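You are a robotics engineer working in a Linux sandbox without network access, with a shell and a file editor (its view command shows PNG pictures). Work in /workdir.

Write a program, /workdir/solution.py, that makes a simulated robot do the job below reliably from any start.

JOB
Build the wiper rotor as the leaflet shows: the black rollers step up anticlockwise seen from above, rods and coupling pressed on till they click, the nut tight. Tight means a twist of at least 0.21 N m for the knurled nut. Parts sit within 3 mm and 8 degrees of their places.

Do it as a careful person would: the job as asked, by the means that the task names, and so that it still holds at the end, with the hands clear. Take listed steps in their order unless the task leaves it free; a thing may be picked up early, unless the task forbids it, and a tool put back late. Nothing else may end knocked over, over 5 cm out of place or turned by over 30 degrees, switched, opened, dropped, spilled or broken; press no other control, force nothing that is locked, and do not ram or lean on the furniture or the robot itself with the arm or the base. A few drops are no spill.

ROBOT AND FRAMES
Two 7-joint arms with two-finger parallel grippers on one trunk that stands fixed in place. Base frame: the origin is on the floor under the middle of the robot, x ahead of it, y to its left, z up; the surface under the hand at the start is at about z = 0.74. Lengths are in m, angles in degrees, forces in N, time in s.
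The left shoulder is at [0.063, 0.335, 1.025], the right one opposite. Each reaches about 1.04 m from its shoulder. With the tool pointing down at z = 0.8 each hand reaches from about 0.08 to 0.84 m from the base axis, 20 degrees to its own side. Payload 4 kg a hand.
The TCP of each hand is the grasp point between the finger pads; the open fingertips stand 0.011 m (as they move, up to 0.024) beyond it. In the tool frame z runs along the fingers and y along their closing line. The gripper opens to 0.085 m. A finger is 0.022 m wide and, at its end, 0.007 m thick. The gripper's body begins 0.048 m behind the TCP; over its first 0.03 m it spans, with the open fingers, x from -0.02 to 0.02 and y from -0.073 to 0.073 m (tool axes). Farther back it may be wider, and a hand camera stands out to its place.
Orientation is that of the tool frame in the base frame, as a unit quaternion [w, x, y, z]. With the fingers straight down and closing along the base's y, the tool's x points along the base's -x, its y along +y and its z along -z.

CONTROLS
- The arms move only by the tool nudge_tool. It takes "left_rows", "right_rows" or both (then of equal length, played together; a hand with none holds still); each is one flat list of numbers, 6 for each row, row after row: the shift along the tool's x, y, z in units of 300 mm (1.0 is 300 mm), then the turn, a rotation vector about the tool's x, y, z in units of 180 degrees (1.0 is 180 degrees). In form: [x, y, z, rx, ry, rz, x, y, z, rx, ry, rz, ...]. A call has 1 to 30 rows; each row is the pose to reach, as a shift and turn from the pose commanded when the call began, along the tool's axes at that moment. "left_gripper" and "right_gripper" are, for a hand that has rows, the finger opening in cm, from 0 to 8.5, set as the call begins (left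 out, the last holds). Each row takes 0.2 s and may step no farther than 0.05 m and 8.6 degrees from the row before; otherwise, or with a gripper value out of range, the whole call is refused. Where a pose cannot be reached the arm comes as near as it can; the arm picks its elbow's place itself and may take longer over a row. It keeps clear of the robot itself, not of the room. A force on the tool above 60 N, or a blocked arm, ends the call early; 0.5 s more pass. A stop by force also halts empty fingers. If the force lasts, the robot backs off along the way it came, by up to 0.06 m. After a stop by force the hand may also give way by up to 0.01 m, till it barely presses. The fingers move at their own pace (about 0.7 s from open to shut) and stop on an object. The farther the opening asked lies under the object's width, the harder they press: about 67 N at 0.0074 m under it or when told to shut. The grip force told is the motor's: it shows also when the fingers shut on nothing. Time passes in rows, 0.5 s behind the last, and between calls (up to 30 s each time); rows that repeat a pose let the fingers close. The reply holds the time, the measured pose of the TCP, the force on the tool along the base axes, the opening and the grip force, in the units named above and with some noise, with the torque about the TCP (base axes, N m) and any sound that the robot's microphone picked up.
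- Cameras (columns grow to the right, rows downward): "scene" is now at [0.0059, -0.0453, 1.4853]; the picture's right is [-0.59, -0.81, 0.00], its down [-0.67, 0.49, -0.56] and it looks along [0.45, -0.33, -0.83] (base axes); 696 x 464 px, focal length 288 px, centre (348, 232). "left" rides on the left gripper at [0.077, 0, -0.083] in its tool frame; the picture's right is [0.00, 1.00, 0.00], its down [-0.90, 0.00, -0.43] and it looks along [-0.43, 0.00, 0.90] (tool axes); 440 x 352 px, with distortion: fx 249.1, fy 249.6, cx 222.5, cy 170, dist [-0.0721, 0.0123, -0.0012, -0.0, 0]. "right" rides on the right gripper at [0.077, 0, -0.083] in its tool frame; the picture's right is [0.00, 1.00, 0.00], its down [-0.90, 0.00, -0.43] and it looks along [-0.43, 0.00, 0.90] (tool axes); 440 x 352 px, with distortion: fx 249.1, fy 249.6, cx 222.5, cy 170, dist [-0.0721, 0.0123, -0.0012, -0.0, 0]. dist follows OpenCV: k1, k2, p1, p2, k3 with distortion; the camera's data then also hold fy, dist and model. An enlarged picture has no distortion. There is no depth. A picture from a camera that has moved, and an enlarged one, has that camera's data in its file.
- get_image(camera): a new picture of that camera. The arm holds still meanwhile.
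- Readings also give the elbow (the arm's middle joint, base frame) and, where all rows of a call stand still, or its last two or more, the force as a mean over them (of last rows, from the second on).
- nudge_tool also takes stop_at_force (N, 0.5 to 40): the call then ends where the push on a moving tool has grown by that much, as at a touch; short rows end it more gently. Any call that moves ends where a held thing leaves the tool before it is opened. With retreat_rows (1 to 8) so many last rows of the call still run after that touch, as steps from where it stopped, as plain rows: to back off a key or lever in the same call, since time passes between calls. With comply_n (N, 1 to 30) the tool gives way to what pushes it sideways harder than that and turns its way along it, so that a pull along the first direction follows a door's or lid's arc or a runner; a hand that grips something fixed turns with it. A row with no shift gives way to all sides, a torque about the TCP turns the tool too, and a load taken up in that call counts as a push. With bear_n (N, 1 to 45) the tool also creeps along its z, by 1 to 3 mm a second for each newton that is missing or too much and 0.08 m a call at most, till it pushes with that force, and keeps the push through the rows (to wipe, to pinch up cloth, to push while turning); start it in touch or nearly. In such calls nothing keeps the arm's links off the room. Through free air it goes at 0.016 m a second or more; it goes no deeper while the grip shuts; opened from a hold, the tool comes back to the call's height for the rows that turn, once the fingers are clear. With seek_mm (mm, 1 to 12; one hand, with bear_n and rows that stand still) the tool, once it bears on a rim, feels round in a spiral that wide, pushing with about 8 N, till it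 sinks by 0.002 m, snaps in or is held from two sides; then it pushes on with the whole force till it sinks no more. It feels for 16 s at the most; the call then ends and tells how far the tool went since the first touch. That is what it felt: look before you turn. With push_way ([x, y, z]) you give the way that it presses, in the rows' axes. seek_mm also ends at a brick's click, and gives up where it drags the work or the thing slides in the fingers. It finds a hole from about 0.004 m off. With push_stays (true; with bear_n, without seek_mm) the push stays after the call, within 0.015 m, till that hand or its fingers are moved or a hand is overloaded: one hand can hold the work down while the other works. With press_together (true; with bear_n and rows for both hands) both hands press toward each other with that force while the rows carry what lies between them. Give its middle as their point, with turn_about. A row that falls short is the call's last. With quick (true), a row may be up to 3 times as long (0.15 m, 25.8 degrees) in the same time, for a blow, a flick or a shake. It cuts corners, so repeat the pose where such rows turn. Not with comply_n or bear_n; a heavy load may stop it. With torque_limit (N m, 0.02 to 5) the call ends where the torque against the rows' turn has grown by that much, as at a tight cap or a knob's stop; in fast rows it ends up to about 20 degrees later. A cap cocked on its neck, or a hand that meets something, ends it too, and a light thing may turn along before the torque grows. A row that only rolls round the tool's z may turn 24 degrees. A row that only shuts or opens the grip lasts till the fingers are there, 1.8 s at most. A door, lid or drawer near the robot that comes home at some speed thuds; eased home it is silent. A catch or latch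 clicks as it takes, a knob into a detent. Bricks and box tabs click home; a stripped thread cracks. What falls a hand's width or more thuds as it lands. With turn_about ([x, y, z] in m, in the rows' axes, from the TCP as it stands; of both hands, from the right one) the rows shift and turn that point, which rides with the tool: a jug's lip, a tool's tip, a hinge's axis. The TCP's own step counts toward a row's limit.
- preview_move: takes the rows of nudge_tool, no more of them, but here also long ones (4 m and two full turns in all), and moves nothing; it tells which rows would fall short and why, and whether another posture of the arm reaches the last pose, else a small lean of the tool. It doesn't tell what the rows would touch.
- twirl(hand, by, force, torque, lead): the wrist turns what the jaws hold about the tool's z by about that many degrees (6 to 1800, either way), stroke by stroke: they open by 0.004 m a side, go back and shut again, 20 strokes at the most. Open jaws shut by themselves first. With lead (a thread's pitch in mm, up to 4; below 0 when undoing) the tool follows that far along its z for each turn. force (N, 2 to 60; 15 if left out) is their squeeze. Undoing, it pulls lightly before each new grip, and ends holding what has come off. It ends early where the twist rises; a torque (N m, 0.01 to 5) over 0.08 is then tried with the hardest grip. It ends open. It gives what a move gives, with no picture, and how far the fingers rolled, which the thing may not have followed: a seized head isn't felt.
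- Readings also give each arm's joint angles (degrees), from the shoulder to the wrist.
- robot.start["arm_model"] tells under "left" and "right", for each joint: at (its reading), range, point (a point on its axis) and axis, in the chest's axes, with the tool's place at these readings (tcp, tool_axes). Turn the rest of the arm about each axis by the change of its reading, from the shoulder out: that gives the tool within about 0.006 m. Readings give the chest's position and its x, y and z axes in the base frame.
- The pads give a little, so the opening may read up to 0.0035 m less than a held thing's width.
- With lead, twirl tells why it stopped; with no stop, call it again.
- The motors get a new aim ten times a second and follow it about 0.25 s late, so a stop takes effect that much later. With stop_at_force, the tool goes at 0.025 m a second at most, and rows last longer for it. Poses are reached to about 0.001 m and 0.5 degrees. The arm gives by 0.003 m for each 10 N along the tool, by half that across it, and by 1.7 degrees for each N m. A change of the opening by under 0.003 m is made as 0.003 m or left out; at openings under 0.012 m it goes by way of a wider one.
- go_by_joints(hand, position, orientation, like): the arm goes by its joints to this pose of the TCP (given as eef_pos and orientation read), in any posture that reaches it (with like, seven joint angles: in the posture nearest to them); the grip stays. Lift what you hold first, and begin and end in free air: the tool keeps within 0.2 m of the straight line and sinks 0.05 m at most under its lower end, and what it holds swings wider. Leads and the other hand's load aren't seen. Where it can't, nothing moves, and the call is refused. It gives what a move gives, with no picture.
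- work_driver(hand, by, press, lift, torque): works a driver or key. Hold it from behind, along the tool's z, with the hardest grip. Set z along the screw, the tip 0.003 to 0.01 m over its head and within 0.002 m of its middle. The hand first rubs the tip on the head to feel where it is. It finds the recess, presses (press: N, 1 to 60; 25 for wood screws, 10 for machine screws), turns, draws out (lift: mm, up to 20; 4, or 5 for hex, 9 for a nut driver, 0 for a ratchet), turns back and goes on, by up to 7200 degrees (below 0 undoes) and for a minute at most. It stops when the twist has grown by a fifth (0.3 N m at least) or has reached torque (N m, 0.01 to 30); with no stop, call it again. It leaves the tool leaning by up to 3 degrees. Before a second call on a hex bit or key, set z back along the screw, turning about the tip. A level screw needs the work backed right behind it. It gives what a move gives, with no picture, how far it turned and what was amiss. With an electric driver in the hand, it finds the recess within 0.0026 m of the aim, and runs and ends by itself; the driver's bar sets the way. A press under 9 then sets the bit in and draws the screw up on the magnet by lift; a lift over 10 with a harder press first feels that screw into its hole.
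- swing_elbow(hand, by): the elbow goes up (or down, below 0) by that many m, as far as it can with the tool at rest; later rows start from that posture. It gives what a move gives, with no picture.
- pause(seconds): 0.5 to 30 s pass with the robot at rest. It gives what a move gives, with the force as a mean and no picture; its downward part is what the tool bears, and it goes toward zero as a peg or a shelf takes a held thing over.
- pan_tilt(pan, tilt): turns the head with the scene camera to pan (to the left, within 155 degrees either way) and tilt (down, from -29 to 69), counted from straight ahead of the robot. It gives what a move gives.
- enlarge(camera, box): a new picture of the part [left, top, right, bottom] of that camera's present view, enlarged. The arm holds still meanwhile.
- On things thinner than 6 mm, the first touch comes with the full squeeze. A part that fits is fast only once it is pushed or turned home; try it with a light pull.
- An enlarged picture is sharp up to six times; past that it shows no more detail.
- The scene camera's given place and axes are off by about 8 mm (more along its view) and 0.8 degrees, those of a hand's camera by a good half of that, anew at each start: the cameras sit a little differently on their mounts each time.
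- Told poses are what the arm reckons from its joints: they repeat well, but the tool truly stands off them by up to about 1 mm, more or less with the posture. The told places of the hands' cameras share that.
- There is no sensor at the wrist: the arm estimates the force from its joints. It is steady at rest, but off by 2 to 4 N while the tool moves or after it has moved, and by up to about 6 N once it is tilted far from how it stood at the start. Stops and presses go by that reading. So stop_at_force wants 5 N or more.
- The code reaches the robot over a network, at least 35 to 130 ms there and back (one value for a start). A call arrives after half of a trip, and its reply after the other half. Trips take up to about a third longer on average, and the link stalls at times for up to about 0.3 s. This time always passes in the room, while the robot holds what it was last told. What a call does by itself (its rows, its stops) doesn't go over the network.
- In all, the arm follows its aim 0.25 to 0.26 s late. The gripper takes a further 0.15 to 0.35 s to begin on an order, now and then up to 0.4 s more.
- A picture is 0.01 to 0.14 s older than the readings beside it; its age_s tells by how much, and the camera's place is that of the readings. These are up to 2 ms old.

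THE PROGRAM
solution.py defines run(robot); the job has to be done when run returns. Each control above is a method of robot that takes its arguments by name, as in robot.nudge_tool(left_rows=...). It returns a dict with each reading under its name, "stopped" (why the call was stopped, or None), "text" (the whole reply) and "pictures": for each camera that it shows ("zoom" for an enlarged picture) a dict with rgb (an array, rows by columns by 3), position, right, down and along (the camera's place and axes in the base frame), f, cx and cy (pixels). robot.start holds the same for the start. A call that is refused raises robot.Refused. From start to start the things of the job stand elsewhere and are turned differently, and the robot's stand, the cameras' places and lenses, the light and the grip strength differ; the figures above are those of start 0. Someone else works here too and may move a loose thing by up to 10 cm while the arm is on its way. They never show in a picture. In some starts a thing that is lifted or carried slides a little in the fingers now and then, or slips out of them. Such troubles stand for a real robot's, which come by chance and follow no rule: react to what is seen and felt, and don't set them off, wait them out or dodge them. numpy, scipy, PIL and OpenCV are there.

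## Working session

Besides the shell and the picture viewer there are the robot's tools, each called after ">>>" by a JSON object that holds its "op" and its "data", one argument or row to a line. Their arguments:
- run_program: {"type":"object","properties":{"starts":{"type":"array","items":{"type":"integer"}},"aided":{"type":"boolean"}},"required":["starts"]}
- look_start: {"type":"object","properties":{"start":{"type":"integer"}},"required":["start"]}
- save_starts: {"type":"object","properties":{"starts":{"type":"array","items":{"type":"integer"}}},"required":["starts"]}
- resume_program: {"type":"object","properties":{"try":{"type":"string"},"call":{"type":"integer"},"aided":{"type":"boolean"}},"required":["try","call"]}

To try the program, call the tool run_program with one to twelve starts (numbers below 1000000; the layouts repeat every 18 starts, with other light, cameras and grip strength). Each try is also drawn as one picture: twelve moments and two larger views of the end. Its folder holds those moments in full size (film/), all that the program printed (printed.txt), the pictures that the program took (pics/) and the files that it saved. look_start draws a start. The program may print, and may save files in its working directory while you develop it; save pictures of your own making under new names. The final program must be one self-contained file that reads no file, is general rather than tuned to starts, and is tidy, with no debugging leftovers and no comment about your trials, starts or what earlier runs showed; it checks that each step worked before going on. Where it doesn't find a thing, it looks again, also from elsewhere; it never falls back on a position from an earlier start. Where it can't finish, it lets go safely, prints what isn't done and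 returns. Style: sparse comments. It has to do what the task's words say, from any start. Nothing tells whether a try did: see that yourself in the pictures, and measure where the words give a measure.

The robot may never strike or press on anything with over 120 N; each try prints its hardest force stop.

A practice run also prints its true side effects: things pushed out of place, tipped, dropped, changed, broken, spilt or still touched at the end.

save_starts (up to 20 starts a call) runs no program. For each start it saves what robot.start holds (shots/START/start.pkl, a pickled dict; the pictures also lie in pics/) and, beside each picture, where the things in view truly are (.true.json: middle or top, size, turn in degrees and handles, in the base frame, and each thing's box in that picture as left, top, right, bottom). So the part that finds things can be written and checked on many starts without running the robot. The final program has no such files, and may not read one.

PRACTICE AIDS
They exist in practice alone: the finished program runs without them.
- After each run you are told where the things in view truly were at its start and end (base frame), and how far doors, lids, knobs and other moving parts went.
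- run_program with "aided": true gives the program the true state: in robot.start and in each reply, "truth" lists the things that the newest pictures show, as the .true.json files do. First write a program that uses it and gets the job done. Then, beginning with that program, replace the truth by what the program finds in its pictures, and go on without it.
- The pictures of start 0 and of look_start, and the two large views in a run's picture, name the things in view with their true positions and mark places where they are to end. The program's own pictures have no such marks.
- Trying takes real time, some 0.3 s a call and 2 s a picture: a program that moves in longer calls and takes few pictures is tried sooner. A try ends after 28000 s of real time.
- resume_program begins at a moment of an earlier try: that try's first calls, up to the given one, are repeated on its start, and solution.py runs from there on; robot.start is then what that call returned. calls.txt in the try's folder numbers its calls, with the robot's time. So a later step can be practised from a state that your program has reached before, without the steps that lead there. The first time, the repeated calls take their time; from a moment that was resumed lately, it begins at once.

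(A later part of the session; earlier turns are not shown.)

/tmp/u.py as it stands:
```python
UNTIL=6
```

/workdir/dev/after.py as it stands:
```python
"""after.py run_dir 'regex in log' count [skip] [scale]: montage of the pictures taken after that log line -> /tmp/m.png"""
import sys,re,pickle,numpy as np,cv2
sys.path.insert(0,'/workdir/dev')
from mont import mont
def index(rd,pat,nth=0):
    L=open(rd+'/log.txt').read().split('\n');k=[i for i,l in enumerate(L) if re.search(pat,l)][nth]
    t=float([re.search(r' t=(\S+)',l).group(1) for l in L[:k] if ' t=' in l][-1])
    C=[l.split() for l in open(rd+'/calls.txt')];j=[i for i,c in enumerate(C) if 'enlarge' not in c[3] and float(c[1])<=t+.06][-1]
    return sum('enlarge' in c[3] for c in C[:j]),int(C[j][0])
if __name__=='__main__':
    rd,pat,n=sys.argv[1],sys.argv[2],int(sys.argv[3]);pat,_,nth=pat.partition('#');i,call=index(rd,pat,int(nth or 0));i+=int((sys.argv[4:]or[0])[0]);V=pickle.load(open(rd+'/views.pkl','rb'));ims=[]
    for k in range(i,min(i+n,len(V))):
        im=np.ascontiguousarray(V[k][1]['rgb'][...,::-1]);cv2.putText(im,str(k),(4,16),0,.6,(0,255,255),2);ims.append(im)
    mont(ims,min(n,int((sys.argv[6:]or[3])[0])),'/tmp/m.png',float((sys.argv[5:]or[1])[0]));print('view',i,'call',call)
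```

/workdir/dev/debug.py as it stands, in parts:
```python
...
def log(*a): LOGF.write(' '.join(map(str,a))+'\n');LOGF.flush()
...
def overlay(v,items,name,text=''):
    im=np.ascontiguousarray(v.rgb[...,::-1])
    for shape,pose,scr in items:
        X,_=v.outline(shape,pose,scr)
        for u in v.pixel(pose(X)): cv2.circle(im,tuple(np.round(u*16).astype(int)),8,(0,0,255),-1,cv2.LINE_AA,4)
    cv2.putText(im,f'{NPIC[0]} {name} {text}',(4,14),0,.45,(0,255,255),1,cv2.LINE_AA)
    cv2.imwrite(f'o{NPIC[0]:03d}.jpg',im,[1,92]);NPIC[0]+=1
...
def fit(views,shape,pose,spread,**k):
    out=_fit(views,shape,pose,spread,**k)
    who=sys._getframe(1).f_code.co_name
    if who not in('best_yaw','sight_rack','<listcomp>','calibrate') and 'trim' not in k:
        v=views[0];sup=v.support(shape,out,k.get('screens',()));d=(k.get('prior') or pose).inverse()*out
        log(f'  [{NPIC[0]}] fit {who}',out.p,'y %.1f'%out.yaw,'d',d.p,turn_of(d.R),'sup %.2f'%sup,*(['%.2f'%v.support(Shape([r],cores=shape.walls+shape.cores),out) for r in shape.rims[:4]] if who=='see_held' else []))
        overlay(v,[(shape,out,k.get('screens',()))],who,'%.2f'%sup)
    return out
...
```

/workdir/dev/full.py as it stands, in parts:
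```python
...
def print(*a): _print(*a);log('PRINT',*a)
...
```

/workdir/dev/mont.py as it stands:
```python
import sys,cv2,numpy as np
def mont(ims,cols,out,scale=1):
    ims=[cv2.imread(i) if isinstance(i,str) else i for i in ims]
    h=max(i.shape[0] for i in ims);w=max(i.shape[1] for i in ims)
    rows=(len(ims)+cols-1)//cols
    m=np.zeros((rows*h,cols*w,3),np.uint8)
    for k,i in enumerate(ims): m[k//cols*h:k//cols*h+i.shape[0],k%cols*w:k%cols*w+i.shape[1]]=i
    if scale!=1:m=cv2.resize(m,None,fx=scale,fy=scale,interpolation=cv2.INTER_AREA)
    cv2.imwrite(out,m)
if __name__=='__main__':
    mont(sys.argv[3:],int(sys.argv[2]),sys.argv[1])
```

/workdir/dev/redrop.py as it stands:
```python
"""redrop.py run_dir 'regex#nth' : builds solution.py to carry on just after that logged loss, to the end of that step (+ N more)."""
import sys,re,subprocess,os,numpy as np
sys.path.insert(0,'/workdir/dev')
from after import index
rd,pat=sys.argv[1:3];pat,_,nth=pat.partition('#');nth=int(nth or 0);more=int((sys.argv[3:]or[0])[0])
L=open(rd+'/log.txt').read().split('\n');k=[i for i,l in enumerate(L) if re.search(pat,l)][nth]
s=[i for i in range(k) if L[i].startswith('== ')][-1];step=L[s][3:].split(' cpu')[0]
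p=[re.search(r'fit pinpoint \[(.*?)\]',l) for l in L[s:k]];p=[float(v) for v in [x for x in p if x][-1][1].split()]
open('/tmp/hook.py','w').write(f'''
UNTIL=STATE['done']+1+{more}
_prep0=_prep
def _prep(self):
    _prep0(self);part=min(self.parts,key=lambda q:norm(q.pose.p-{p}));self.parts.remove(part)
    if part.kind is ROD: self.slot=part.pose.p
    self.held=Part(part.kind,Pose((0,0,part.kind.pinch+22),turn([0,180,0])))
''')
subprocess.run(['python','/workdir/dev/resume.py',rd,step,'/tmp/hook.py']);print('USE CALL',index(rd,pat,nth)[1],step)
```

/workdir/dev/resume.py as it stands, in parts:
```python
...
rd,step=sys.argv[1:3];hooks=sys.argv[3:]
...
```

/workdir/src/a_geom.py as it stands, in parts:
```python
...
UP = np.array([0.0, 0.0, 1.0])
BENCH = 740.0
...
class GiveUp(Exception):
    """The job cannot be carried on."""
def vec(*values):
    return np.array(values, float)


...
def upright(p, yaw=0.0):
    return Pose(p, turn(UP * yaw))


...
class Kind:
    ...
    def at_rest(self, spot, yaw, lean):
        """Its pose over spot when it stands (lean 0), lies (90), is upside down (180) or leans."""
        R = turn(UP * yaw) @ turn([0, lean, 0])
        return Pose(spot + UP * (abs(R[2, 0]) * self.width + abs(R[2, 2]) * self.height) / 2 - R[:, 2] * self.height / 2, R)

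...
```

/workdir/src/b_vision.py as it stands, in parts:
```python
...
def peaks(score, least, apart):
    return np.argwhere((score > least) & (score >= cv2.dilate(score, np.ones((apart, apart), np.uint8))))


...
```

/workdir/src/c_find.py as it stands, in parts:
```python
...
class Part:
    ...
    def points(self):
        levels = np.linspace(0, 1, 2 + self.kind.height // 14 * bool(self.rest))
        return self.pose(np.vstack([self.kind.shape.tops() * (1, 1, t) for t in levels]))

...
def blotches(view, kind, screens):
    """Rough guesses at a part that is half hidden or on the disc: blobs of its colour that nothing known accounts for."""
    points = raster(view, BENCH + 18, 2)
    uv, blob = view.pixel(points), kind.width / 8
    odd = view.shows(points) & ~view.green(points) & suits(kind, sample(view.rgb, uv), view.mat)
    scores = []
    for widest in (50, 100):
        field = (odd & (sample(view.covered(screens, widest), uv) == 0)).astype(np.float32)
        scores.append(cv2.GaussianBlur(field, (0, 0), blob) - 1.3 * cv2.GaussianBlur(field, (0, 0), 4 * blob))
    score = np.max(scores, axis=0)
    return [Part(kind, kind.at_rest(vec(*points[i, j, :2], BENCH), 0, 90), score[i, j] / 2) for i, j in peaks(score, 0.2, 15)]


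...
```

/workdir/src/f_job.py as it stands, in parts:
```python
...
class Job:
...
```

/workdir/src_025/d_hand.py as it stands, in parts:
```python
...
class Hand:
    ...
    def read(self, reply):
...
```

>>> {"op": "resume_program", "data": {
  "try": "025_start25",
  "call": 214
}}

```text
start 25: the program ran to its end; ended at 462 s after 34 calls; force stops 0; side effects: none; picture: runs/027_start25/film.png
truly, at the start (base frame, m): rotor shaft middle [0.54, -0.05, 0.836], turned 90.0 degrees; thrust ring middle [0.625, -0.156, 0.744], turned -26.0 degrees; short roller middle [0.301, -0.154, 0.75], turned -31.0 degrees; long roller middle [0.406, 0.049, 0.758], turned -37.0 degrees; long roller middle [0.587, -0.261, 0.758], turned -140.0 degrees; thrust ring middle [0.361, 0.108, 0.744], turned -9.0 degrees; long roller middle [0.552, 0.047, 0.758], turned -13.0 degrees; short roller middle [0.251, 0.06, 0.75], turned 70.0 degrees; long roller middle [0.428, -0.078, 0.758], turned -122.0 degrees; thrust ring middle [0.654, -0.02, 0.744], turned -109.0 degrees; long roller middle [0.626, 0.07, 0.758], turned 32.0 degrees; long roller middle [0.501, 0.05, 0.758], turned 45.0 degrees; short roller middle [0.543, -0.365, 0.75], turned 158.0 degrees; top spider middle [0.292, -0.022, 0.75], turned 0.0 degrees; distributor dish middle [0.491, -0.166, 0.747], turned -67.0 degrees; guide rod middle [0.675, -0.185, 0.807], turned -90.0 degrees
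truly, at the end (base frame, m): rotor shaft middle [0.54, -0.05, 0.836], turned 90.0 degrees; thrust ring middle [0.565, -0.061, 0.756], turned -66.0 degrees; short roller middle [0.301, -0.154, 0.75], turned -31.0 degrees; long roller middle [0.406, 0.049, 0.758], turned -37.0 degrees; long roller middle [0.587, -0.261, 0.758], turned -140.0 degrees; thrust ring middle [0.518, -0.012, 0.765], turned -125.0 degrees; long roller middle [0.552, 0.047, 0.758], turned -13.0 degrees; short roller middle [0.251, 0.06, 0.75], turned 70.0 degrees; long roller middle [0.428, -0.078, 0.758], turned -122.0 degrees; thrust ring middle [0.585, -0.05, 0.765], turned -15.0 degrees; long roller middle [0.626, 0.07, 0.758], turned 32.0 degrees; long roller middle [0.501, 0.05, 0.758], turned 45.0 degrees; short roller middle [0.543, -0.365, 0.75], turned 158.0 degrees; top spider middle [0.292, -0.022, 0.75], turned 0.0 degrees; distributor dish middle [0.491, -0.166, 0.747], turned -67.0 degrees; guide rod middle [0.584, -0.05, 0.812], turned -100.0 degrees
eturn r
                   ~~~^^^^^^^^^^^
  File "solution.py", line 1399, in examine
    found = identify(views, part, screens) if views else None
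            ~~~~~~~~^^^^^^^^^^^^^^^^^^^^^^
  File "solution.py", line 735, in identify
    other = settle_askew(views, kind, spot, yaw, screens)
  File "solution.py", line 691, in settle_askew
    poses = [fit(views, kind.body, pose, (3, 3, 3, 8, 8, 0), 2.5, screens) for _, pose in sorted(starts, key=price)[:8]]
             ~~~^^^^^^^^^^^^^^^^^^^^^^^^^^^^^^^^^^^^^^^^^^^^^^^^^^^^^^^^^^
TypeError: fit() takes 4 positional arguments but 6 were given
```

```bash
cd /workdir; sed -i 's/(3, 3, 3, 8, 8, 0), 2.5, screens)/(3, 3, 3, 8, 8, 0), reach=2.5, screens=screens)/' src/c_find.py; python - <<'E'
p='/workdir/src/c_find.py';s=open(p).read()
s=s.replace('''    poses = [fit(views, kind.body, pose, (3, 3, 3, 8, 8, 0), reach=2.5, screens=screens) for _, pose in sorted(starts, key=price)[:8]]
''','''    starts = sorted(starts, key=price)[:8]
    poses = [fit(views, kind.body, pose, (3, 3, 3, 8, 8, 0), reach=2.5, screens=screens) for _, pose in starts]
''');open(p,'w').write(s)
E
cat >> dev/debug.py <<'E'
_cd=Job.choose_drag
def _d(self,part):
    r=_cd(self,part);log('  drag',r and (r[0].p,r[1].p,r[0].R[:,2]*100,r[0].R[:,1]*100));return r
Job.choose_drag=_d
_cs=Job.choose_shift
def _sh(self,part):
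    r=_cs(self,part);log('  shift',part.kind.label,r and (r[0].p,r[0].R[:,2]*100,r[0].R[:,1]*100,r[1]));return r
Job.choose_shift=_sh
_id=identify
def identify(views,part,screens):
    r=_id(views,part,screens)
    if r:
        log('  identified %.2f'%r.merit,'askew',r.askew)
        for v in views: overlay(v,[(r.kind.body,r.pose,screens)],'identify','%.2f'%r.merit)
    return r
E
sed -i "s/'<listcomp>','calibrate')/'<listcomp>','calibrate','settle','settle_askew')/" dev/debug.py
python dev/resume.py runs/025_start25 'thrust ring on rod C' /tmp/u.py | cut -c1-30;  grep -E "examine|round" runs/027_start25/log.txt | cut -c1-150
```

```text
call 214 clock 392.1 [('distri
  examine thrust ring 90 [567.1 -63.1 751. ] 0.20 views 18 18 -> None
jump<travel<examine t=450.1 [561.2 174.9 958.4] F [-0.4  0.3  0.1] w 85.1 g 0  [45 63 -3 17  3 95  0]
jump<travel<examine t=454.1 [573.5 111.4 959.9] F [ 0.9 -0.3  0.7] w 85.1 g 0  [ 36  63  -1  17  -8 101 -63]
jump<travel<examine t=461.7 [515.3 151.8 957.2] F [0.4 0.1 0. ] w 85.1 g 0  [44 54  0 37 -5 87 71]
  File "solution.py", line 1399, in examine
```

>>> {"op": "resume_program", "data": {
  "try": "025_start25",
  "call": 214
}}

```text
start 25: the program ran to its end; ended at 1527 s after 422 calls; force stops 0; side effects: none; picture: runs/028_start25/film.png
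truly, at the start (base frame, m): rotor shaft middle [0.54, -0.05, 0.836], turned 90.0 degrees; thrust ring middle [0.625, -0.156, 0.744], turned -26.0 degrees; short roller middle [0.301, -0.154, 0.75], turned -31.0 degrees; long roller middle [0.406, 0.049, 0.758], turned -37.0 degrees; long roller middle [0.587, -0.261, 0.758], turned -140.0 degrees; thrust ring middle [0.361, 0.108, 0.744], turned -9.0 degrees; long roller middle [0.552, 0.047, 0.758], turned -13.0 degrees; short roller middle [0.251, 0.06, 0.75], turned 70.0 degrees; long roller middle [0.428, -0.078, 0.758], turned -122.0 degrees; thrust ring middle [0.654, -0.02, 0.744], turned -109.0 degrees; long roller middle [0.626, 0.07, 0.758], turned 32.0 degrees; long roller middle [0.501, 0.05, 0.758], turned 45.0 degrees; short roller middle [0.543, -0.365, 0.75], turned 158.0 degrees; top spider middle [0.292, -0.022, 0.75], turned 0.0 degrees; distributor dish middle [0.491, -0.166, 0.747], turned -67.0 degrees; guide rod middle [0.675, -0.185, 0.807], turned -90.0 degrees
truly, at the end (base frame, m): rotor shaft middle [0.54, -0.05, 0.836], turned 90.0 degrees; thrust ring middle [0.565, -0.061, 0.756], turned -66.0 degrees; short roller middle [0.301, -0.154, 0.75], turned -31.0 degrees; long roller middle [0.406, 0.049, 0.758], turned -37.0 degrees; long roller middle [0.587, -0.261, 0.758], turned -140.0 degrees; thrust ring middle [0.518, -0.012, 0.765], turned -125.0 degrees; long roller middle [0.552, 0.047, 0.758], turned -13.0 degrees; short roller middle [0.251, 0.06, 0.75], turned 70.0 degrees; long roller middle [0.428, -0.078, 0.758], turned -122.0 degrees; thrust ring middle [0.585, -0.05, 0.765], turned -15.0 degrees; long roller middle [0.626, 0.07, 0.758], turned 32.0 degrees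; long roller middle [0.501, 0.05, 0.758], turned 45.0 degrees; short roller middle [0.543, -0.365, 0.75], turned 158.0 degrees; top spider middle [0.292, -0.022, 0.75], turned 0.0 degrees; distributor dish middle [0.491, -0.166, 0.747], turned -67.0 degrees; guide rod middle [0.584, -0.05, 0.812], turned -100.0 degrees
thrust ring on rod C: no thrust ring is to be had
thrust ring on rod C: no thrust ring is to be had
thrust ring on rod C: no thrust ring is to be had
thrust ring on rod C: no thrust ring is to be had
thrust ring on rod C: no thrust ring is to be had
thrust ring on rod C: no thrust ring is to be had
thrust ring on rod C: no thrust ring is to be had
thrust ring on rod C: no thrust ring is to be had
thrust ring on rod C: no thrust ring is to be had
thrust ring on rod C: no thrust ring is to be had
Stopped: thrust ring on rod C keeps failing. Not done: thrust ring on rod C, black roller in layer 1 of rod A, white roller in layer 1 of rod B, white roller in layer 1 of rod C, white roller in layer 2 of rod A, black roller in layer 2 of rod B, white roller in layer 2 of rod C, white roller in layer 3 of rod A, white roller in layer 3 of rod B, black roller in layer 3 of rod C, top spider, distributor dish, knurled nut, coupling
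```

```bash
cd /workdir; python - <<'E'
p='/workdir/src/c_find.py';s=open(p).read()
s=s.replace("[Part(kind, kind.at_rest(vec(*points[i, j, :2], BENCH), 0, 90), score[i, j] / 2) for i, j in peaks(score, 0.2, 15)]","[Part(kind, upright(points[i, j] - kind.height / 2 * UP), score[i, j] / 2) for i, j in peaks(score, 0.2, 15)]")
open(p,'w').write(s)
E
cat >> /tmp/u.py <<'E'
def _ins4(self,name,step,*a):
    log('==',name);bad=0
    for _ in range(6):
        try: return step(*a)
        except (Trouble,self.robot.Refused) as t:
            print(name,t)
            if 'to be had' in str(t): break
    raise GiveUp(name)
Job.insist=_ins4
E
tail -n +2 /tmp/u.py > dev/short.py; sed -i "s#'/tmp/hook.py'\])#'/tmp/hook.py','dev/short.py'])#" dev/redrop.py
python dev/resume.py runs/025_start25 'thrust ring on rod C' /tmp/u.py | cut -c1-30
```

```text
call 214 clock 392.1 [('distri
```

>>> {"op": "resume_program", "data": {
  "try": "025_start25",
  "call": 214
}}

```text
start 25: the program ran to its end; ended at 632 s after 98 calls; force stops 0; side effects: none; picture: runs/029_start25/film.png
truly, at the start (base frame, m): rotor shaft middle [0.54, -0.05, 0.836], turned 90.0 degrees; thrust ring middle [0.625, -0.156, 0.744], turned -26.0 degrees; short roller middle [0.301, -0.154, 0.75], turned -31.0 degrees; long roller middle [0.406, 0.049, 0.758], turned -37.0 degrees; long roller middle [0.587, -0.261, 0.758], turned -140.0 degrees; thrust ring middle [0.361, 0.108, 0.744], turned -9.0 degrees; long roller middle [0.552, 0.047, 0.758], turned -13.0 degrees; short roller middle [0.251, 0.06, 0.75], turned 70.0 degrees; long roller middle [0.428, -0.078, 0.758], turned -122.0 degrees; thrust ring middle [0.654, -0.02, 0.744], turned -109.0 degrees; long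 roller middle [0.626, 0.07, 0.758], turned 32.0 degrees; long roller middle [0.501, 0.05, 0.758], turned 45.0 degrees; short roller middle [0.543, -0.365, 0.75], turned 158.0 degrees; top spider middle [0.292, -0.022, 0.75], turned 0.0 degrees; distributor dish middle [0.491, -0.166, 0.747], turned -67.0 degrees; guide rod middle [0.675, -0.185, 0.807], turned -90.0 degrees
truly, at the end (base frame, m): rotor shaft middle [0.54, -0.05, 0.836], turned 90.0 degrees; thrust ring middle [0.518, -0.088, 0.765], turned 25.0 degrees; short roller middle [0.301, -0.154, 0.75], turned -31.0 degrees; long roller middle [0.406, 0.049, 0.758], turned -37.0 degrees; long roller middle [0.587, -0.261, 0.758], turned -140.0 degrees; thrust ring middle [0.518, -0.012, 0.765], turned -125.0 degrees; long roller middle [0.552, 0.047, 0.758], turned -13.0 degrees; short roller middle [0.251, 0.06, 0.75], turned 70.0 degrees; long roller middle [0.428, -0.078, 0.758], turned -122.0 degrees; thrust ring middle [0.585, -0.05, 0.765], turned -15.0 degrees; long roller middle [0.626, 0.07, 0.758], turned 32.0 degrees; long roller middle [0.501, 0.05, 0.758], turned 45.0 degrees; short roller middle [0.543, -0.365, 0.75], turned 158.0 degrees; top spider middle [0.292, -0.022, 0.75], turned 0.0 degrees; distributor dish middle [0.491, -0.166, 0.747], turned -67.0 degrees; guide rod middle [0.584, -0.05, 0.812], turned -100.0 degrees
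The rotor is built.
```

```bash
cd /workdir; grep -vE "^(jump|read)" runs/029_start25/log.txt | cut -c1-190 | head -90; ls runs/029_start25/o*.jpg | wc -l; python dev/mont.py /tmp/m.png 4 $(ls runs/029_start25/o*.jpg | head -12)
```

```text
__init__<__init__<run t=392.1 [518.  -11.5 910.8] F [ 0.9  0.7 -0.1] w 32.5 g 0 
__init__<__init__<run t=392.1 [ 399.4  400.1 1119.1] F [ 0.4  0.9 -1. ] w 85.1 g 0 
_prep<_build<run t=392.1 [516.4 -11.7 910.7] F [ 0.9  0.7 -0.1] w 32.5 g 0 
== thrust ring on rod C
play<go<travel t=393.7 [516.1 -11.8 910.5] F [ 1.1  1.  -0.2] w 85.1 g 0 
  stock False trim [-1.8 -1.  -7.6  0.  -0.4 -0.2] distr(489,-165,1.0) knurl(504,-278,1.0) white(427,-76,1.0) white(404,49,1.0) white(551,47,1.0) white(585,-259,1.0) white(499,51,1.0) white(
  stock False trim [-1.8 -1.  -7.6  0.  -0.4 -0.2] distr(489,-165,1.0) top s(290,-10,1.0) knurl(504,-278,1.0) coupl(343,-333,1.0) white(500,50,1.0) white(551,47,1.0) white(427,-76,1.0) white
  identified 0.97 askew True
  examine thrust ring 0 [566.3 -62.5 758. ] 0.19 views 18 21 -> (0, array([563.4, -60.7, 756.3]), -107, 0)
  round distr0(489,-165,1.0) top s0(290,-10,1.0) knurl0(504,-278,1.0) coupl0(343,-333,1.0) white0(500,50,1.0) white0(551,47,1.0) white0(427,-76,1.0) white0(404,49,1.0) white0(624,71,1.0) whi
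  identified 0.99 askew True
  examine thrust ring 0 [563.4 -60.7 756.3] 1.00 views 21 24 -> (0, array([563.7, -60.7, 756.3]), -146, 2)
  turn inf None
  shift thrust ring None
  drag (array([565.2, -69.8, 785.5]), array([565.2, -99.8, 785.5]), array([-12.3,  69.6, -70.7]), array([-98.5, -17.4,   0. ]))
play<grip<drag t=504.1 [554.9  -6.  958.8] F [ 0.8  0.1 -0.7] w 0.0 g 34 
play<go<travel t=505.4 [555.1  -6.1 968.9] F [ 0.5  1.1 -0.6] w 0.0 g 35 
play<go<travel t=517.2 [565.2 -70.  815.2] F [2.1 0.4 1.4] w 0.0 g 34 
play<go<drag t=519.5 [565.3 -70.2 783.3] F [ 0.3 -0.2  2.4] w 0.0 g 33 3 (right hand): the force on the tool changed by as much as 
play<drag<make_room t=521.5 [565.7 -98.7 784.7] F [-0.2  0.   6. ] w 0.0 g 34 
play<go<lift t=522.6 [ 564.6 -100.   822.2] F [0.  0.8 1.7] w 0.0 g 35 
play<go<travel t=524.4 [564.6 -99.9 971.7] F [1.  0.9 1.2] w 0.0 g 35 
  identified 0.99 askew True
  examine thrust ring 0 [563.7 -81.7 756.3] 1.00 views 24 27 -> (0, array([563.3, -86.3, 756.1]), 160, 1)
  identified 0.99 askew True
  examine thrust ring 0 [563.3 -86.3 756.1] 1.00 views 27 30 -> (0, array([563.4, -86.1, 755.9]), -103, 0)
  turn inf None
  shift thrust ring (array([566.6, -90.6, 777.2]), array([-15.2,  20.9, -96.6]), array([-80.9, -58.8,   0. ]), 9.0)
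play<go<travel t=577.0 [557.6 -30.9 972. ] F [ 1.4  0.3 -0.5] w 30.8 g 0 
play<go<travel t=586.3 [566.7 -90.4 808. ] F [-1.4  0.7  0.5] w 30.8 g 0 
play<go<pick t=588.1 [567.2 -90.9 777. ] F [1.4 0.  2. ] w 30.8 g 0 
play<grip<pick t=589.7 [567.3 -90.9 777.5] F [1.8 0.2 2.7] w 21.3 g 42 
play<go<lift t=590.8 [566.6 -90.8 802. ] F [0.5 0.3 1. ] w 21.3 g 43 
  landing 0 (array([ 400.7, -192. ,  766.2]), array([-24.3,  -8.9, -96.6]))
play<go<travel t=592.5 [566.5 -91.4 916.3] F [1.  0.6 1.2] w 21.3 g 43 
play<go<travel t=598.4 [ 400.3 -192.2  791.2] F [ 1.1  1.6 -0.3] w 21.3 g 43 
play<go<put_down t=600.0 [ 400.7 -192.2  766.8] F [ 0.   0.5 -0.7] w 21.3 g 42 
play<grip<let_go t=601.5 [ 400.7 -192.2  766.8] F [ 0.   0.5 -0.4] w 36.5 g 0 
play<go<lift t=602.9 [ 401.1 -191.7  817. ] F [ 0.7  0.4 -1.6] w 36.5 g 0 
  grasp [ 394.9 -194.3  740. ] [np.float64(2.9869677023059826) <<run_path>.Pose object at 0x7f217af35f70>]
play<go<travel t=607.6 [ 395.3 -194.   797.4] F [ 0.5 -0.2  0.3] w 36.5 g 0 
  [12] fit pinpoint [ 395.2 -194.6  740.9] y 74.7 d [ 0.5 -0.1  0.9] [ 0.  0. -0.] sup 1.00
play<go<pick t=608.8 [ 394.4 -194.3  777.5] F [ 0.1  0.8 -0.1] w 36.5 g 0 
play<go<pick t=610.0 [ 396.  -194.4  765.3] F [ 0.4 -0.6 -1.3] w 36.5 g 0 
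play<grip<pick t=611.5 [ 395.9 -194.5  765.4] F [ 0.4 -0.5 -1. ] w 21.3 g 42 
play<go<lift t=612.7 [ 395.4 -194.6  790.8] F [ 0.8  0.7 -0.3] w 21.3 g 43 
play<go<travel t=614.0 [ 395.5 -194.5  814.4] F [-0.2 -0.2  0. ] w 21.3 g 43 
play<go<travel t=617.5 [ 394.6 -195.1  970.2] F [ 0.3  0.6 -0.5] w 21.3 g 43 
  [13] fit measure_rotor [539.  -49.4 740.7] y -0.0 d [0.1 0.1 0.7] [ 0.  -0.  -0.2] sup 0.90
  [14] fit see_held [516.7 -86.9 945. ] y -139.9 d [-0.   0.1  0.1] [-0.1 -0.   0. ] sup 0.97 0.95 1.00
play<line_up<_l t=621.2 [517.7 -86.8 908.7] F [-0.4  0.8  0.5] w 21.3 g 43 
  lined [220.  50.] foot [  0.1   0.3 123.6] grip [-0.8  0.1 24.4]
  gap 123.6
play<go<insert t=624.7 [517.4 -87.5 835.3] F [-0.7 -0.5  0.7] w 21.3 g 43 
  gap 50.2
  gap 50.2
  gap 50.2
play<grip<let_go t=625.9 [517.5 -87.5 835.3] F [-0.7 -0.5  0.9] w 32.5 g 0 
play<go<lift t=627.4 [517.3 -87.8 911.2] F [1.2 0.5 0. ] w 32.5 g 0 
  [15] fit sighted [517.  -87.3 761.1] y -0.0 d [0.  0.2 0.4] [-0.  0. -0.] sup 1.00
PRINT The rotor is built.
play<go<lift t=628.7 [517.3 -87.4 935.6] F [-0.1  0.1  0.7] w 32.5 g 0 
play<go<travel t=630.1 [517.2 -87.2 935.6] F [0.  0.2 0.7] w 85.1 g 0 
16
```

View /tmp/m.png

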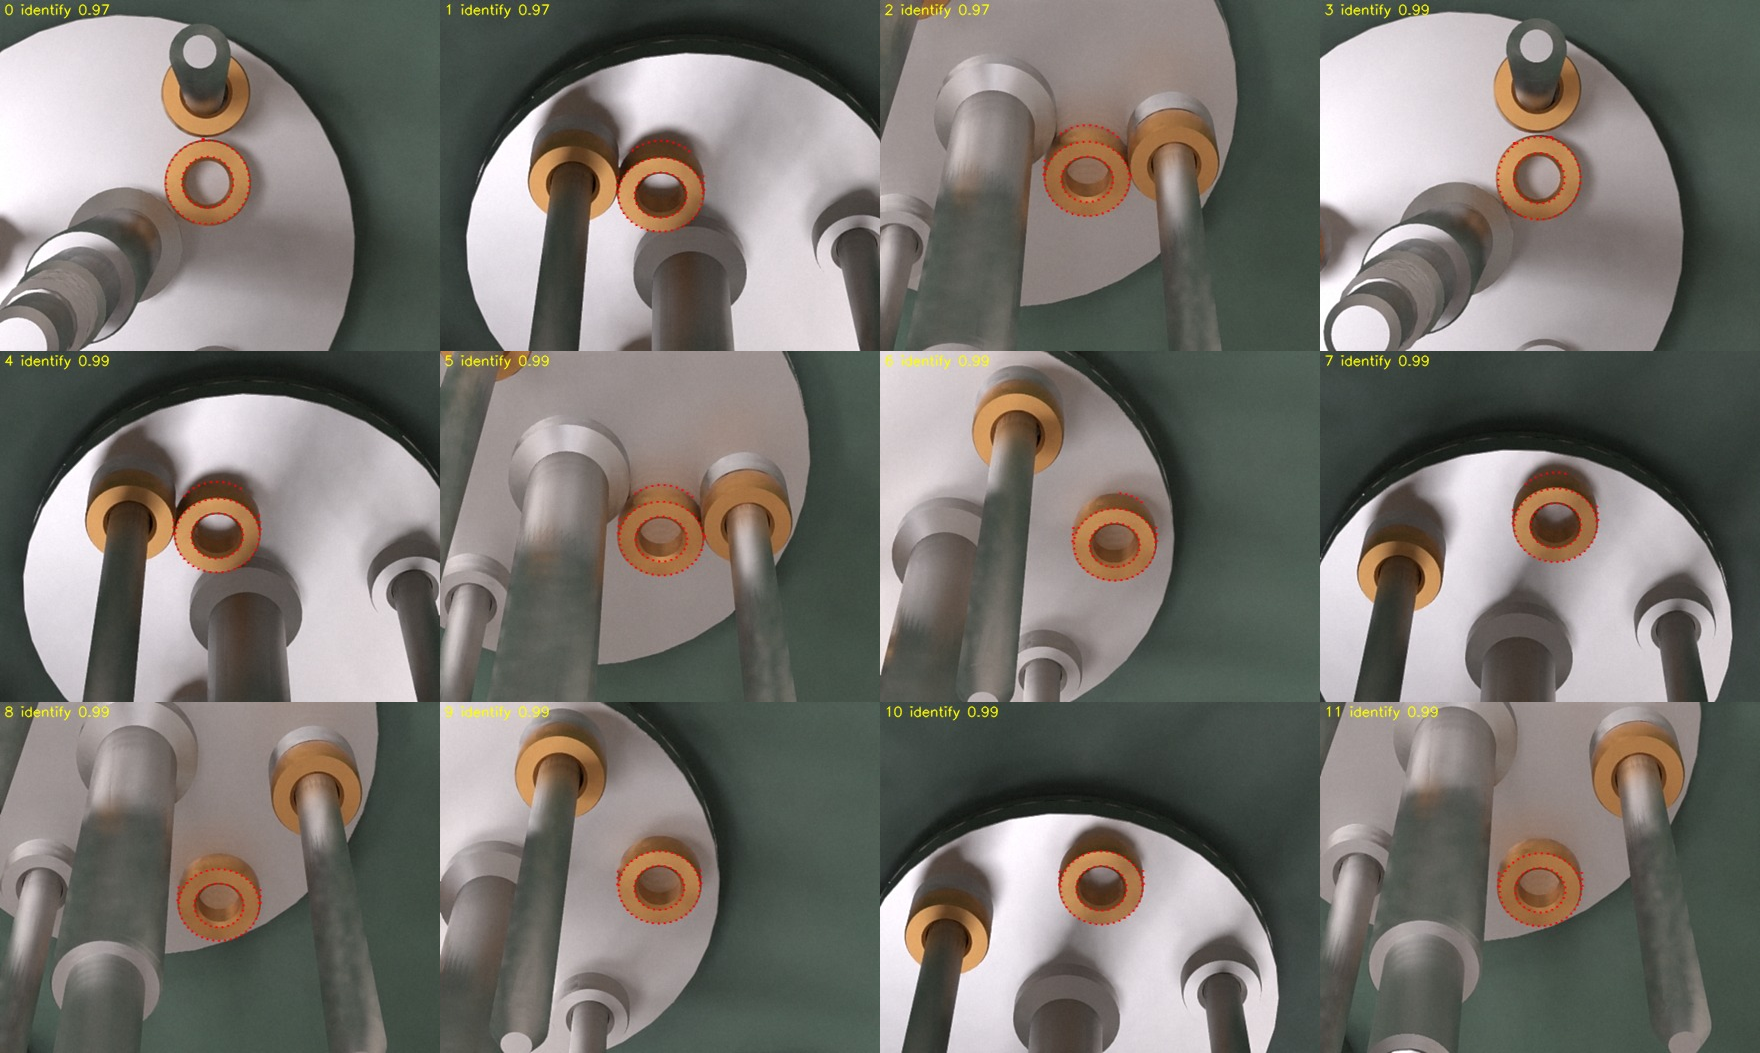

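```bash
cd /workdir; for s in 6 10 12; do grep -nE "^(DROP|== guide|PRINT LOST)" runs/026_start$s/log.txt | cut -c1-100; done; python dev/redrop.py runs/026_start6 '^DROP#-1' | cut -c1-100
```

```text
36:== guide rod A cpu 10
63:== guide rod B cpu 11
90:== guide rod C cpu 13
103:DROP guide rod [ 647.4 -185.4  969.7] rel rotor [-193.4  -93.8  229.2]
769:PRINT LOST guide rod C
44:== guide rod A cpu 14
71:== guide rod B cpu 15
99:== guide rod C cpu 16
113:DROP guide rod [ 698.9 -271.5  970.2] rel rotor [-114.  -182.3  230. ]
361:PRINT LOST guide rod C
48:== guide rod A cpu 32
73:== guide rod B cpu 33
87:DROP guide rod [ 636.1 -277.7 1001. ] rel rotor [  88.9 -133.9  261.2]
850:== guide rod C cpu 254
1236:PRINT LOST guide rod C
call 62 clock 113.4 [('guide rod', [728, -302, 740]), ('distributor dish', [409, -390, 740]), ('thru
USE CALL 74 guide rod C
```

>>> {"op": "resume_program", "data": {
  "try": "026_start6",
  "call": 74
}}

```text
start 6: the program ran to its end; ended at 251 s after 64 calls; force stops 0; side effects: none; picture: runs/030_start6/film.png
truly, at the start (base frame, m): rotor shaft middle [0.526, -0.009, 0.836], turned 68.0 degrees; thrust ring middle [0.559, -0.154, 0.744], turned 1.0 degrees; short roller middle [0.339, -0.279, 0.75], turned 140.0 degrees; long roller middle [0.387, -0.116, 0.758], turned 29.0 degrees; long roller middle [0.439, -0.15, 0.758], turned 41.0 degrees; thrust ring middle [0.72, 0.061, 0.744], turned 31.0 degrees; long roller middle [0.665, 0.056, 0.758], turned -49.0 degrees; short roller middle [0.64, -0.063, 0.75], turned 120.0 degrees; long roller middle [0.336, 0.135, 0.758], turned -68.0 degrees; thrust ring middle [0.347, 0.072, 0.744], turned -179.0 degrees; long roller middle [0.705, -0.067, 0.758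], turned -79.0 degrees; long roller middle [0.612, -0.153, 0.758], turned -113.0 degrees; short roller middle [0.531, -0.256, 0.75], turned 78.0 degrees; top spider middle [0.578, -0.409, 0.75], turned -179.0 degrees; distributor dish middle [0.407, -0.393, 0.747], turned -75.0 degrees; guide rod middle [0.725, -0.185, 0.807], turned -90.0 degrees
truly, at the end (base frame, m): rotor shaft middle [0.527, -0.009, 0.836], turned 68.0 degrees; thrust ring middle [0.559, -0.154, 0.744], turned 1.0 degrees; short roller middle [0.339, -0.279, 0.75], turned 140.0 degrees; long roller middle [0.387, -0.116, 0.758], turned 29.0 degrees; long roller middle [0.439, -0.15, 0.758], turned 41.0 degrees; thrust ring middle [0.72, 0.061, 0.744], turned 31.0 degrees; long roller middle [0.665, 0.056, 0.758], turned -49.0 degrees; short roller middle [0.64, -0.063, 0.75], turned 120.0 degrees; long roller middle [0.336, 0.135, 0.758], turned -68.0 degrees; thrust ring middle [0.347, 0.072, 0.744], turned -179.0 degrees; long roller middle [0.705, -0.067, 0.758], turned -79.0 degrees; long roller middle [0.612, -0.153, 0.758], turned -113.0 degrees; short roller middle [0.531, -0.256, 0.75], turned 78.0 degrees; top spider middle [0.578, -0.409, 0.75], turned -179.0 degrees; distributor dish middle [0.407, -0.393, 0.747], turned -75.0 degrees; guide rod middle [0.52, 0.035, 0.812], turned -17.0 degrees
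The rotor is built.
```

```bash
cd /workdir; cat > dev/brief.sh <<'E'
#!/bin/bash
grep -E "^(==|PRINT|  (examine|identified|turn|shift|drag|landing|lined|\[[0-9]+\] fit (pinpoint|see_held|sighted))|play<(go|grip)<(pick|drag))|snap" /workdir/runs/$1/log.txt | sed 's/array//g; s/  */ /g' | cut -c1-${2:-150}
E
chmod +x dev/brief.sh; dev/brief.sh 030_start6; python dev/redrop.py runs/026_start10 '^DROP#-1' | cut -c1-100
```

```text
== guide rod C
 [0] fit sighted [ 727.8 -302.3 740. ] y -0.0 d [ 0. -0.6 -0. ] [ 0. 0. -0.] sup 0.09
 [1] fit sighted [ 727.4 -302. 740. ] y 0.0 d [-0.4 -0.3 -0. ] [ 0. -0. 0.] sup 0.05
 [2] fit sighted [ 727.7 -301.7 740. ] y 0.0 d [-0.1 0. -0. ] [-0. -0. 0.] sup 0.04
 identified 0.95 askew False
 examine guide rod 0 [ 647.1 -185.5 807.5] 0.60 views 21 24 -> (0, ([ 648. , -184.5, 808.3]), -170, 0)
 [6] fit pinpoint [ 647.6 -184.6 740.9] y -0.0 d [-0.4 -0.2 0.2] [ 0. 0. -0.] sup 0.99
play<go<pick t=226.3 [ 647.9 -184.2 904.7] F [ 0.8 -0.4 -0.3] w 24.3 g 0 
play<go<pick t=228.4 [ 647.4 -184.5 868.1] F [1. 0.7 0.7] w 24.3 g 0 
play<grip<pick t=229.8 [ 647.4 -184.5 867.9] F [0.9 0.2 0.9] w 9.9 g 30 
 [8] fit see_held [570.2 -22.6 844. ] y 167.3 d [-0.4 -0.1 0.9] [ 0.3 -0. -0. ] sup 0.95 1.00 0.87
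 lined [70. 0.] foot [-0.9 0.1 18.8] grip [ -0. -0.4 126.1]
play<bear<press t=242.0 [568.7 -23.3 871.4] F [-1.8 -3.5 11.9] w 9.9 g 30 heard: snap
 [9] fit sighted [569. -22.9 745.6] y 97.8 d [ 0. -0.1 1. ] [ 0. -0. -0.] sup 1.00
PRINT The rotor is built.
call 69 clock 129.2 [('guide rod', [723, -306, 740]), ('distributor dish', [653, -322, 740]), ('top 
USE CALL 82 guide rod C
```

>>> {"op": "resume_program", "data": {
  "try": "026_start10",
  "call": 82
}}

```text
start 10: the program ran to its end; ended at 291 s after 70 calls; force stops 0; side effects: none; picture: runs/031_start10/film.png
truly, at the start (base frame, m): rotor shaft middle [0.571, -0.098, 0.836], turned -81.0 degrees; thrust ring middle [0.724, -0.054, 0.744], turned 150.0 degrees; short roller middle [0.317, 0.127, 0.75], turned -96.0 degrees; long roller middle [0.595, 0.175, 0.758], turned 33.0 degrees; long roller middle [0.363, -0.175, 0.758], turned -11.0 degrees; thrust ring middle [0.61, 0.117, 0.744], turned 33.0 degrees; long roller middle [0.548, 0.064, 0.758], turned 147.0 degrees; short roller middle [0.337, 0.044, 0.75], turned -66.0 degrees; long roller middle [0.386, -0.055, 0.758], turned -131.0 degrees; thrust ring middle [0.519, 0.112, 0.744], turned 20.0 degrees; long roller middle [0.357, -0.227, 0.758], turned 34.0 degrees; long roller middle [0.487, -0.204, 0.758], turned -147.0 degrees; short roller middle [0.495, 0.044, 0.75], turned 92.0 degrees; top spider middle [0.496, -0.306, 0.75], turned -107.0 degrees; distributor dish middle [0.655, -0.319, 0.747], turned -99.0 degrees; guide rod middle [0.725, -0.185, 0.807], turned -90.0 degrees
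truly, at the end (base frame, m): rotor shaft middle [0.571, -0.097, 0.836], turned -81.0 degrees; thrust ring middle [0.724, -0.054, 0.744], turned 150.0 degrees; short roller middle [0.317, 0.127, 0.75], turned -96.0 degrees; long roller middle [0.595, 0.175, 0.758], turned 33.0 degrees; long roller middle [0.363, -0.175, 0.758], turned -11.0 degrees; thrust ring middle [0.61, 0.117, 0.744], turned 33.0 degrees; long roller middle [0.548, 0.064, 0.758], turned 147.0 degrees; short roller middle [0.337, 0.044, 0.75], turned -66.0 degrees; long roller middle [0.386, -0.055, 0.758], turned -131.0 degrees; thrust ring middle [0.519, 0.112, 0.744], turned 20.0 degrees; long roller middle [0.357, -0.227, 0.758], turned 34.0 degrees; long roller middle [0.487, -0.204, 0.758], turned -147.0 degrees; short roller middle [0.495, 0.044, 0.75], turned 92.0 degrees; top spider middle [0.496, -0.306, 0.75], turned -107.0 degrees; distributor dish middle [0.655, -0.319, 0.747], turned -99.0 degrees; guide rod middle [0.587, -0.056, 0.812], turned -37.0 degrees
The rotor is built.
```

```bash
cd /workdir; dev/brief.sh 031_start10 | grep -E "exam|snap"; python dev/redrop.py runs/026_start12 '^DROP#0' 1 | cut -c1-100
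```

```text
 examine guide rod 0 [ 699.4 -272.3 807.5] 0.60 views 21 24 -> (0, ([ 698.8, -271.8, 808.2]), 68, 0)
play<bear<press t=282.2 [ 594.9 -139.6 867.8] F [ 1.7 -1.1 10.6] w 10.4 g 32 heard: snap
call 67 clock 125.3 [('guide rod', [676, -344, 740]), ('guide rod', [676, -404, 740]), ('top spider'
USE CALL 80 guide rod B
```

>>> {"op": "resume_program", "data": {
  "try": "026_start12",
  "call": 80
}}

```text
start 12: the program ran to its end; ended at 1558 s after 473 calls; force stops 0; side effects: none; picture: runs/032_start12/film.png
truly, at the start (base frame, m): rotor shaft middle [0.55, -0.142, 0.836], turned 89.0 degrees; thrust ring middle [0.364, 0.008, 0.744], turned 159.0 degrees; short roller middle [0.52, -0.289, 0.75], turned -38.0 degrees; long roller middle [0.377, -0.222, 0.758], turned 162.0 degrees; long roller middle [0.361, -0.057, 0.758], turned 152.0 degrees; thrust ring middle [0.664, -0.114, 0.744], turned -46.0 degrees; long roller middle [0.434, -0.213, 0.758], turned 72.0 degrees; short roller middle [0.317, -0.115, 0.75], turned 154.0 degrees; long roller middle [0.563, 0.019, 0.758], turned 146.0 degrees; thrust ring middle [0.565, -0.355, 0.744], turned -105.0 degrees; long roller middle [0.284, -0.164, 0.758], turned -163.0 degrees; long roller middle [0.467, -0.31, 0.758], turned 49.0 degrees; short roller middle [0.294, -0.262, 0.75], turned -41.0 degrees; top spider middle [0.387, -0.514, 0.75], turned 10.0 degrees; distributor dish middle [0.625, -0.466, 0.747], turned 100.0 degrees; guide rod middle [0.675, -0.285, 0.807], turned -90.0 degrees
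truly, at the end (base frame, m): rotor shaft middle [0.563, -0.124, 0.836], turned 88.0 degrees; thrust ring middle [0.364, 0.008, 0.744], turned 159.0 degrees; short roller middle [0.52, -0.289, 0.75], turned -38.0 degrees; long roller middle [0.377, -0.222, 0.758], turned 162.0 degrees; long roller middle [0.361, -0.057, 0.758], turned 152.0 degrees; thrust ring middle [0.664, -0.114, 0.744], turned -46.0 degrees; long roller middle [0.434, -0.213, 0.758], turned 72.0 degrees; short roller middle [0.317, -0.115, 0.75], turned 154.0 degrees; long roller middle [0.563, 0.019, 0.758], turned 146.0 degrees; thrust ring middle [0.565, -0.355, 0.744], turned -105.0 degrees; long roller middle [0.284, -0.164, 0.758], turned -163.0 degrees; long roller middle [0.467, -0.31, 0.758], turned 49.0 degrees; short roller middle [0.294, -0.262, 0.75], turned -41.0 degrees; top spider middle [0.387, -0.514, 0.75], turned 10.0 degrees; distributor dish middle [0.625, -0.466, 0.747], turned 100.0 degrees; guide rod middle [0.606, -0.125, 0.812], turned -92.0 degrees
guide rod B the guide rod has left the fingers
guide rod B the guide rod has left the fingers
guide rod C the fingers did not get hold of the guide rod
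guide rod C the guide rod did not go home
guide rod C the guide rod did not go home
guide rod C the guide rod did not go home
guide rod C the rotor is not where it was
guide rod C the guide rod did not go home
Stopped: guide rod C. Not done: guide rod C, thrust ring on rod A, thrust ring on rod B, thrust ring on rod C, black roller in layer 1 of rod A, white roller in layer 1 of rod B, white roller in layer 1 of rod C, white roller in layer 2 of rod A, black roller in layer 2 of rod B, white roller in layer 2 of rod C, white roller in layer 3 of rod A, white roller in layer 3 of rod B, black roller in layer 3 of rod C, top spider, distributor dish, knurled nut, coupling
```

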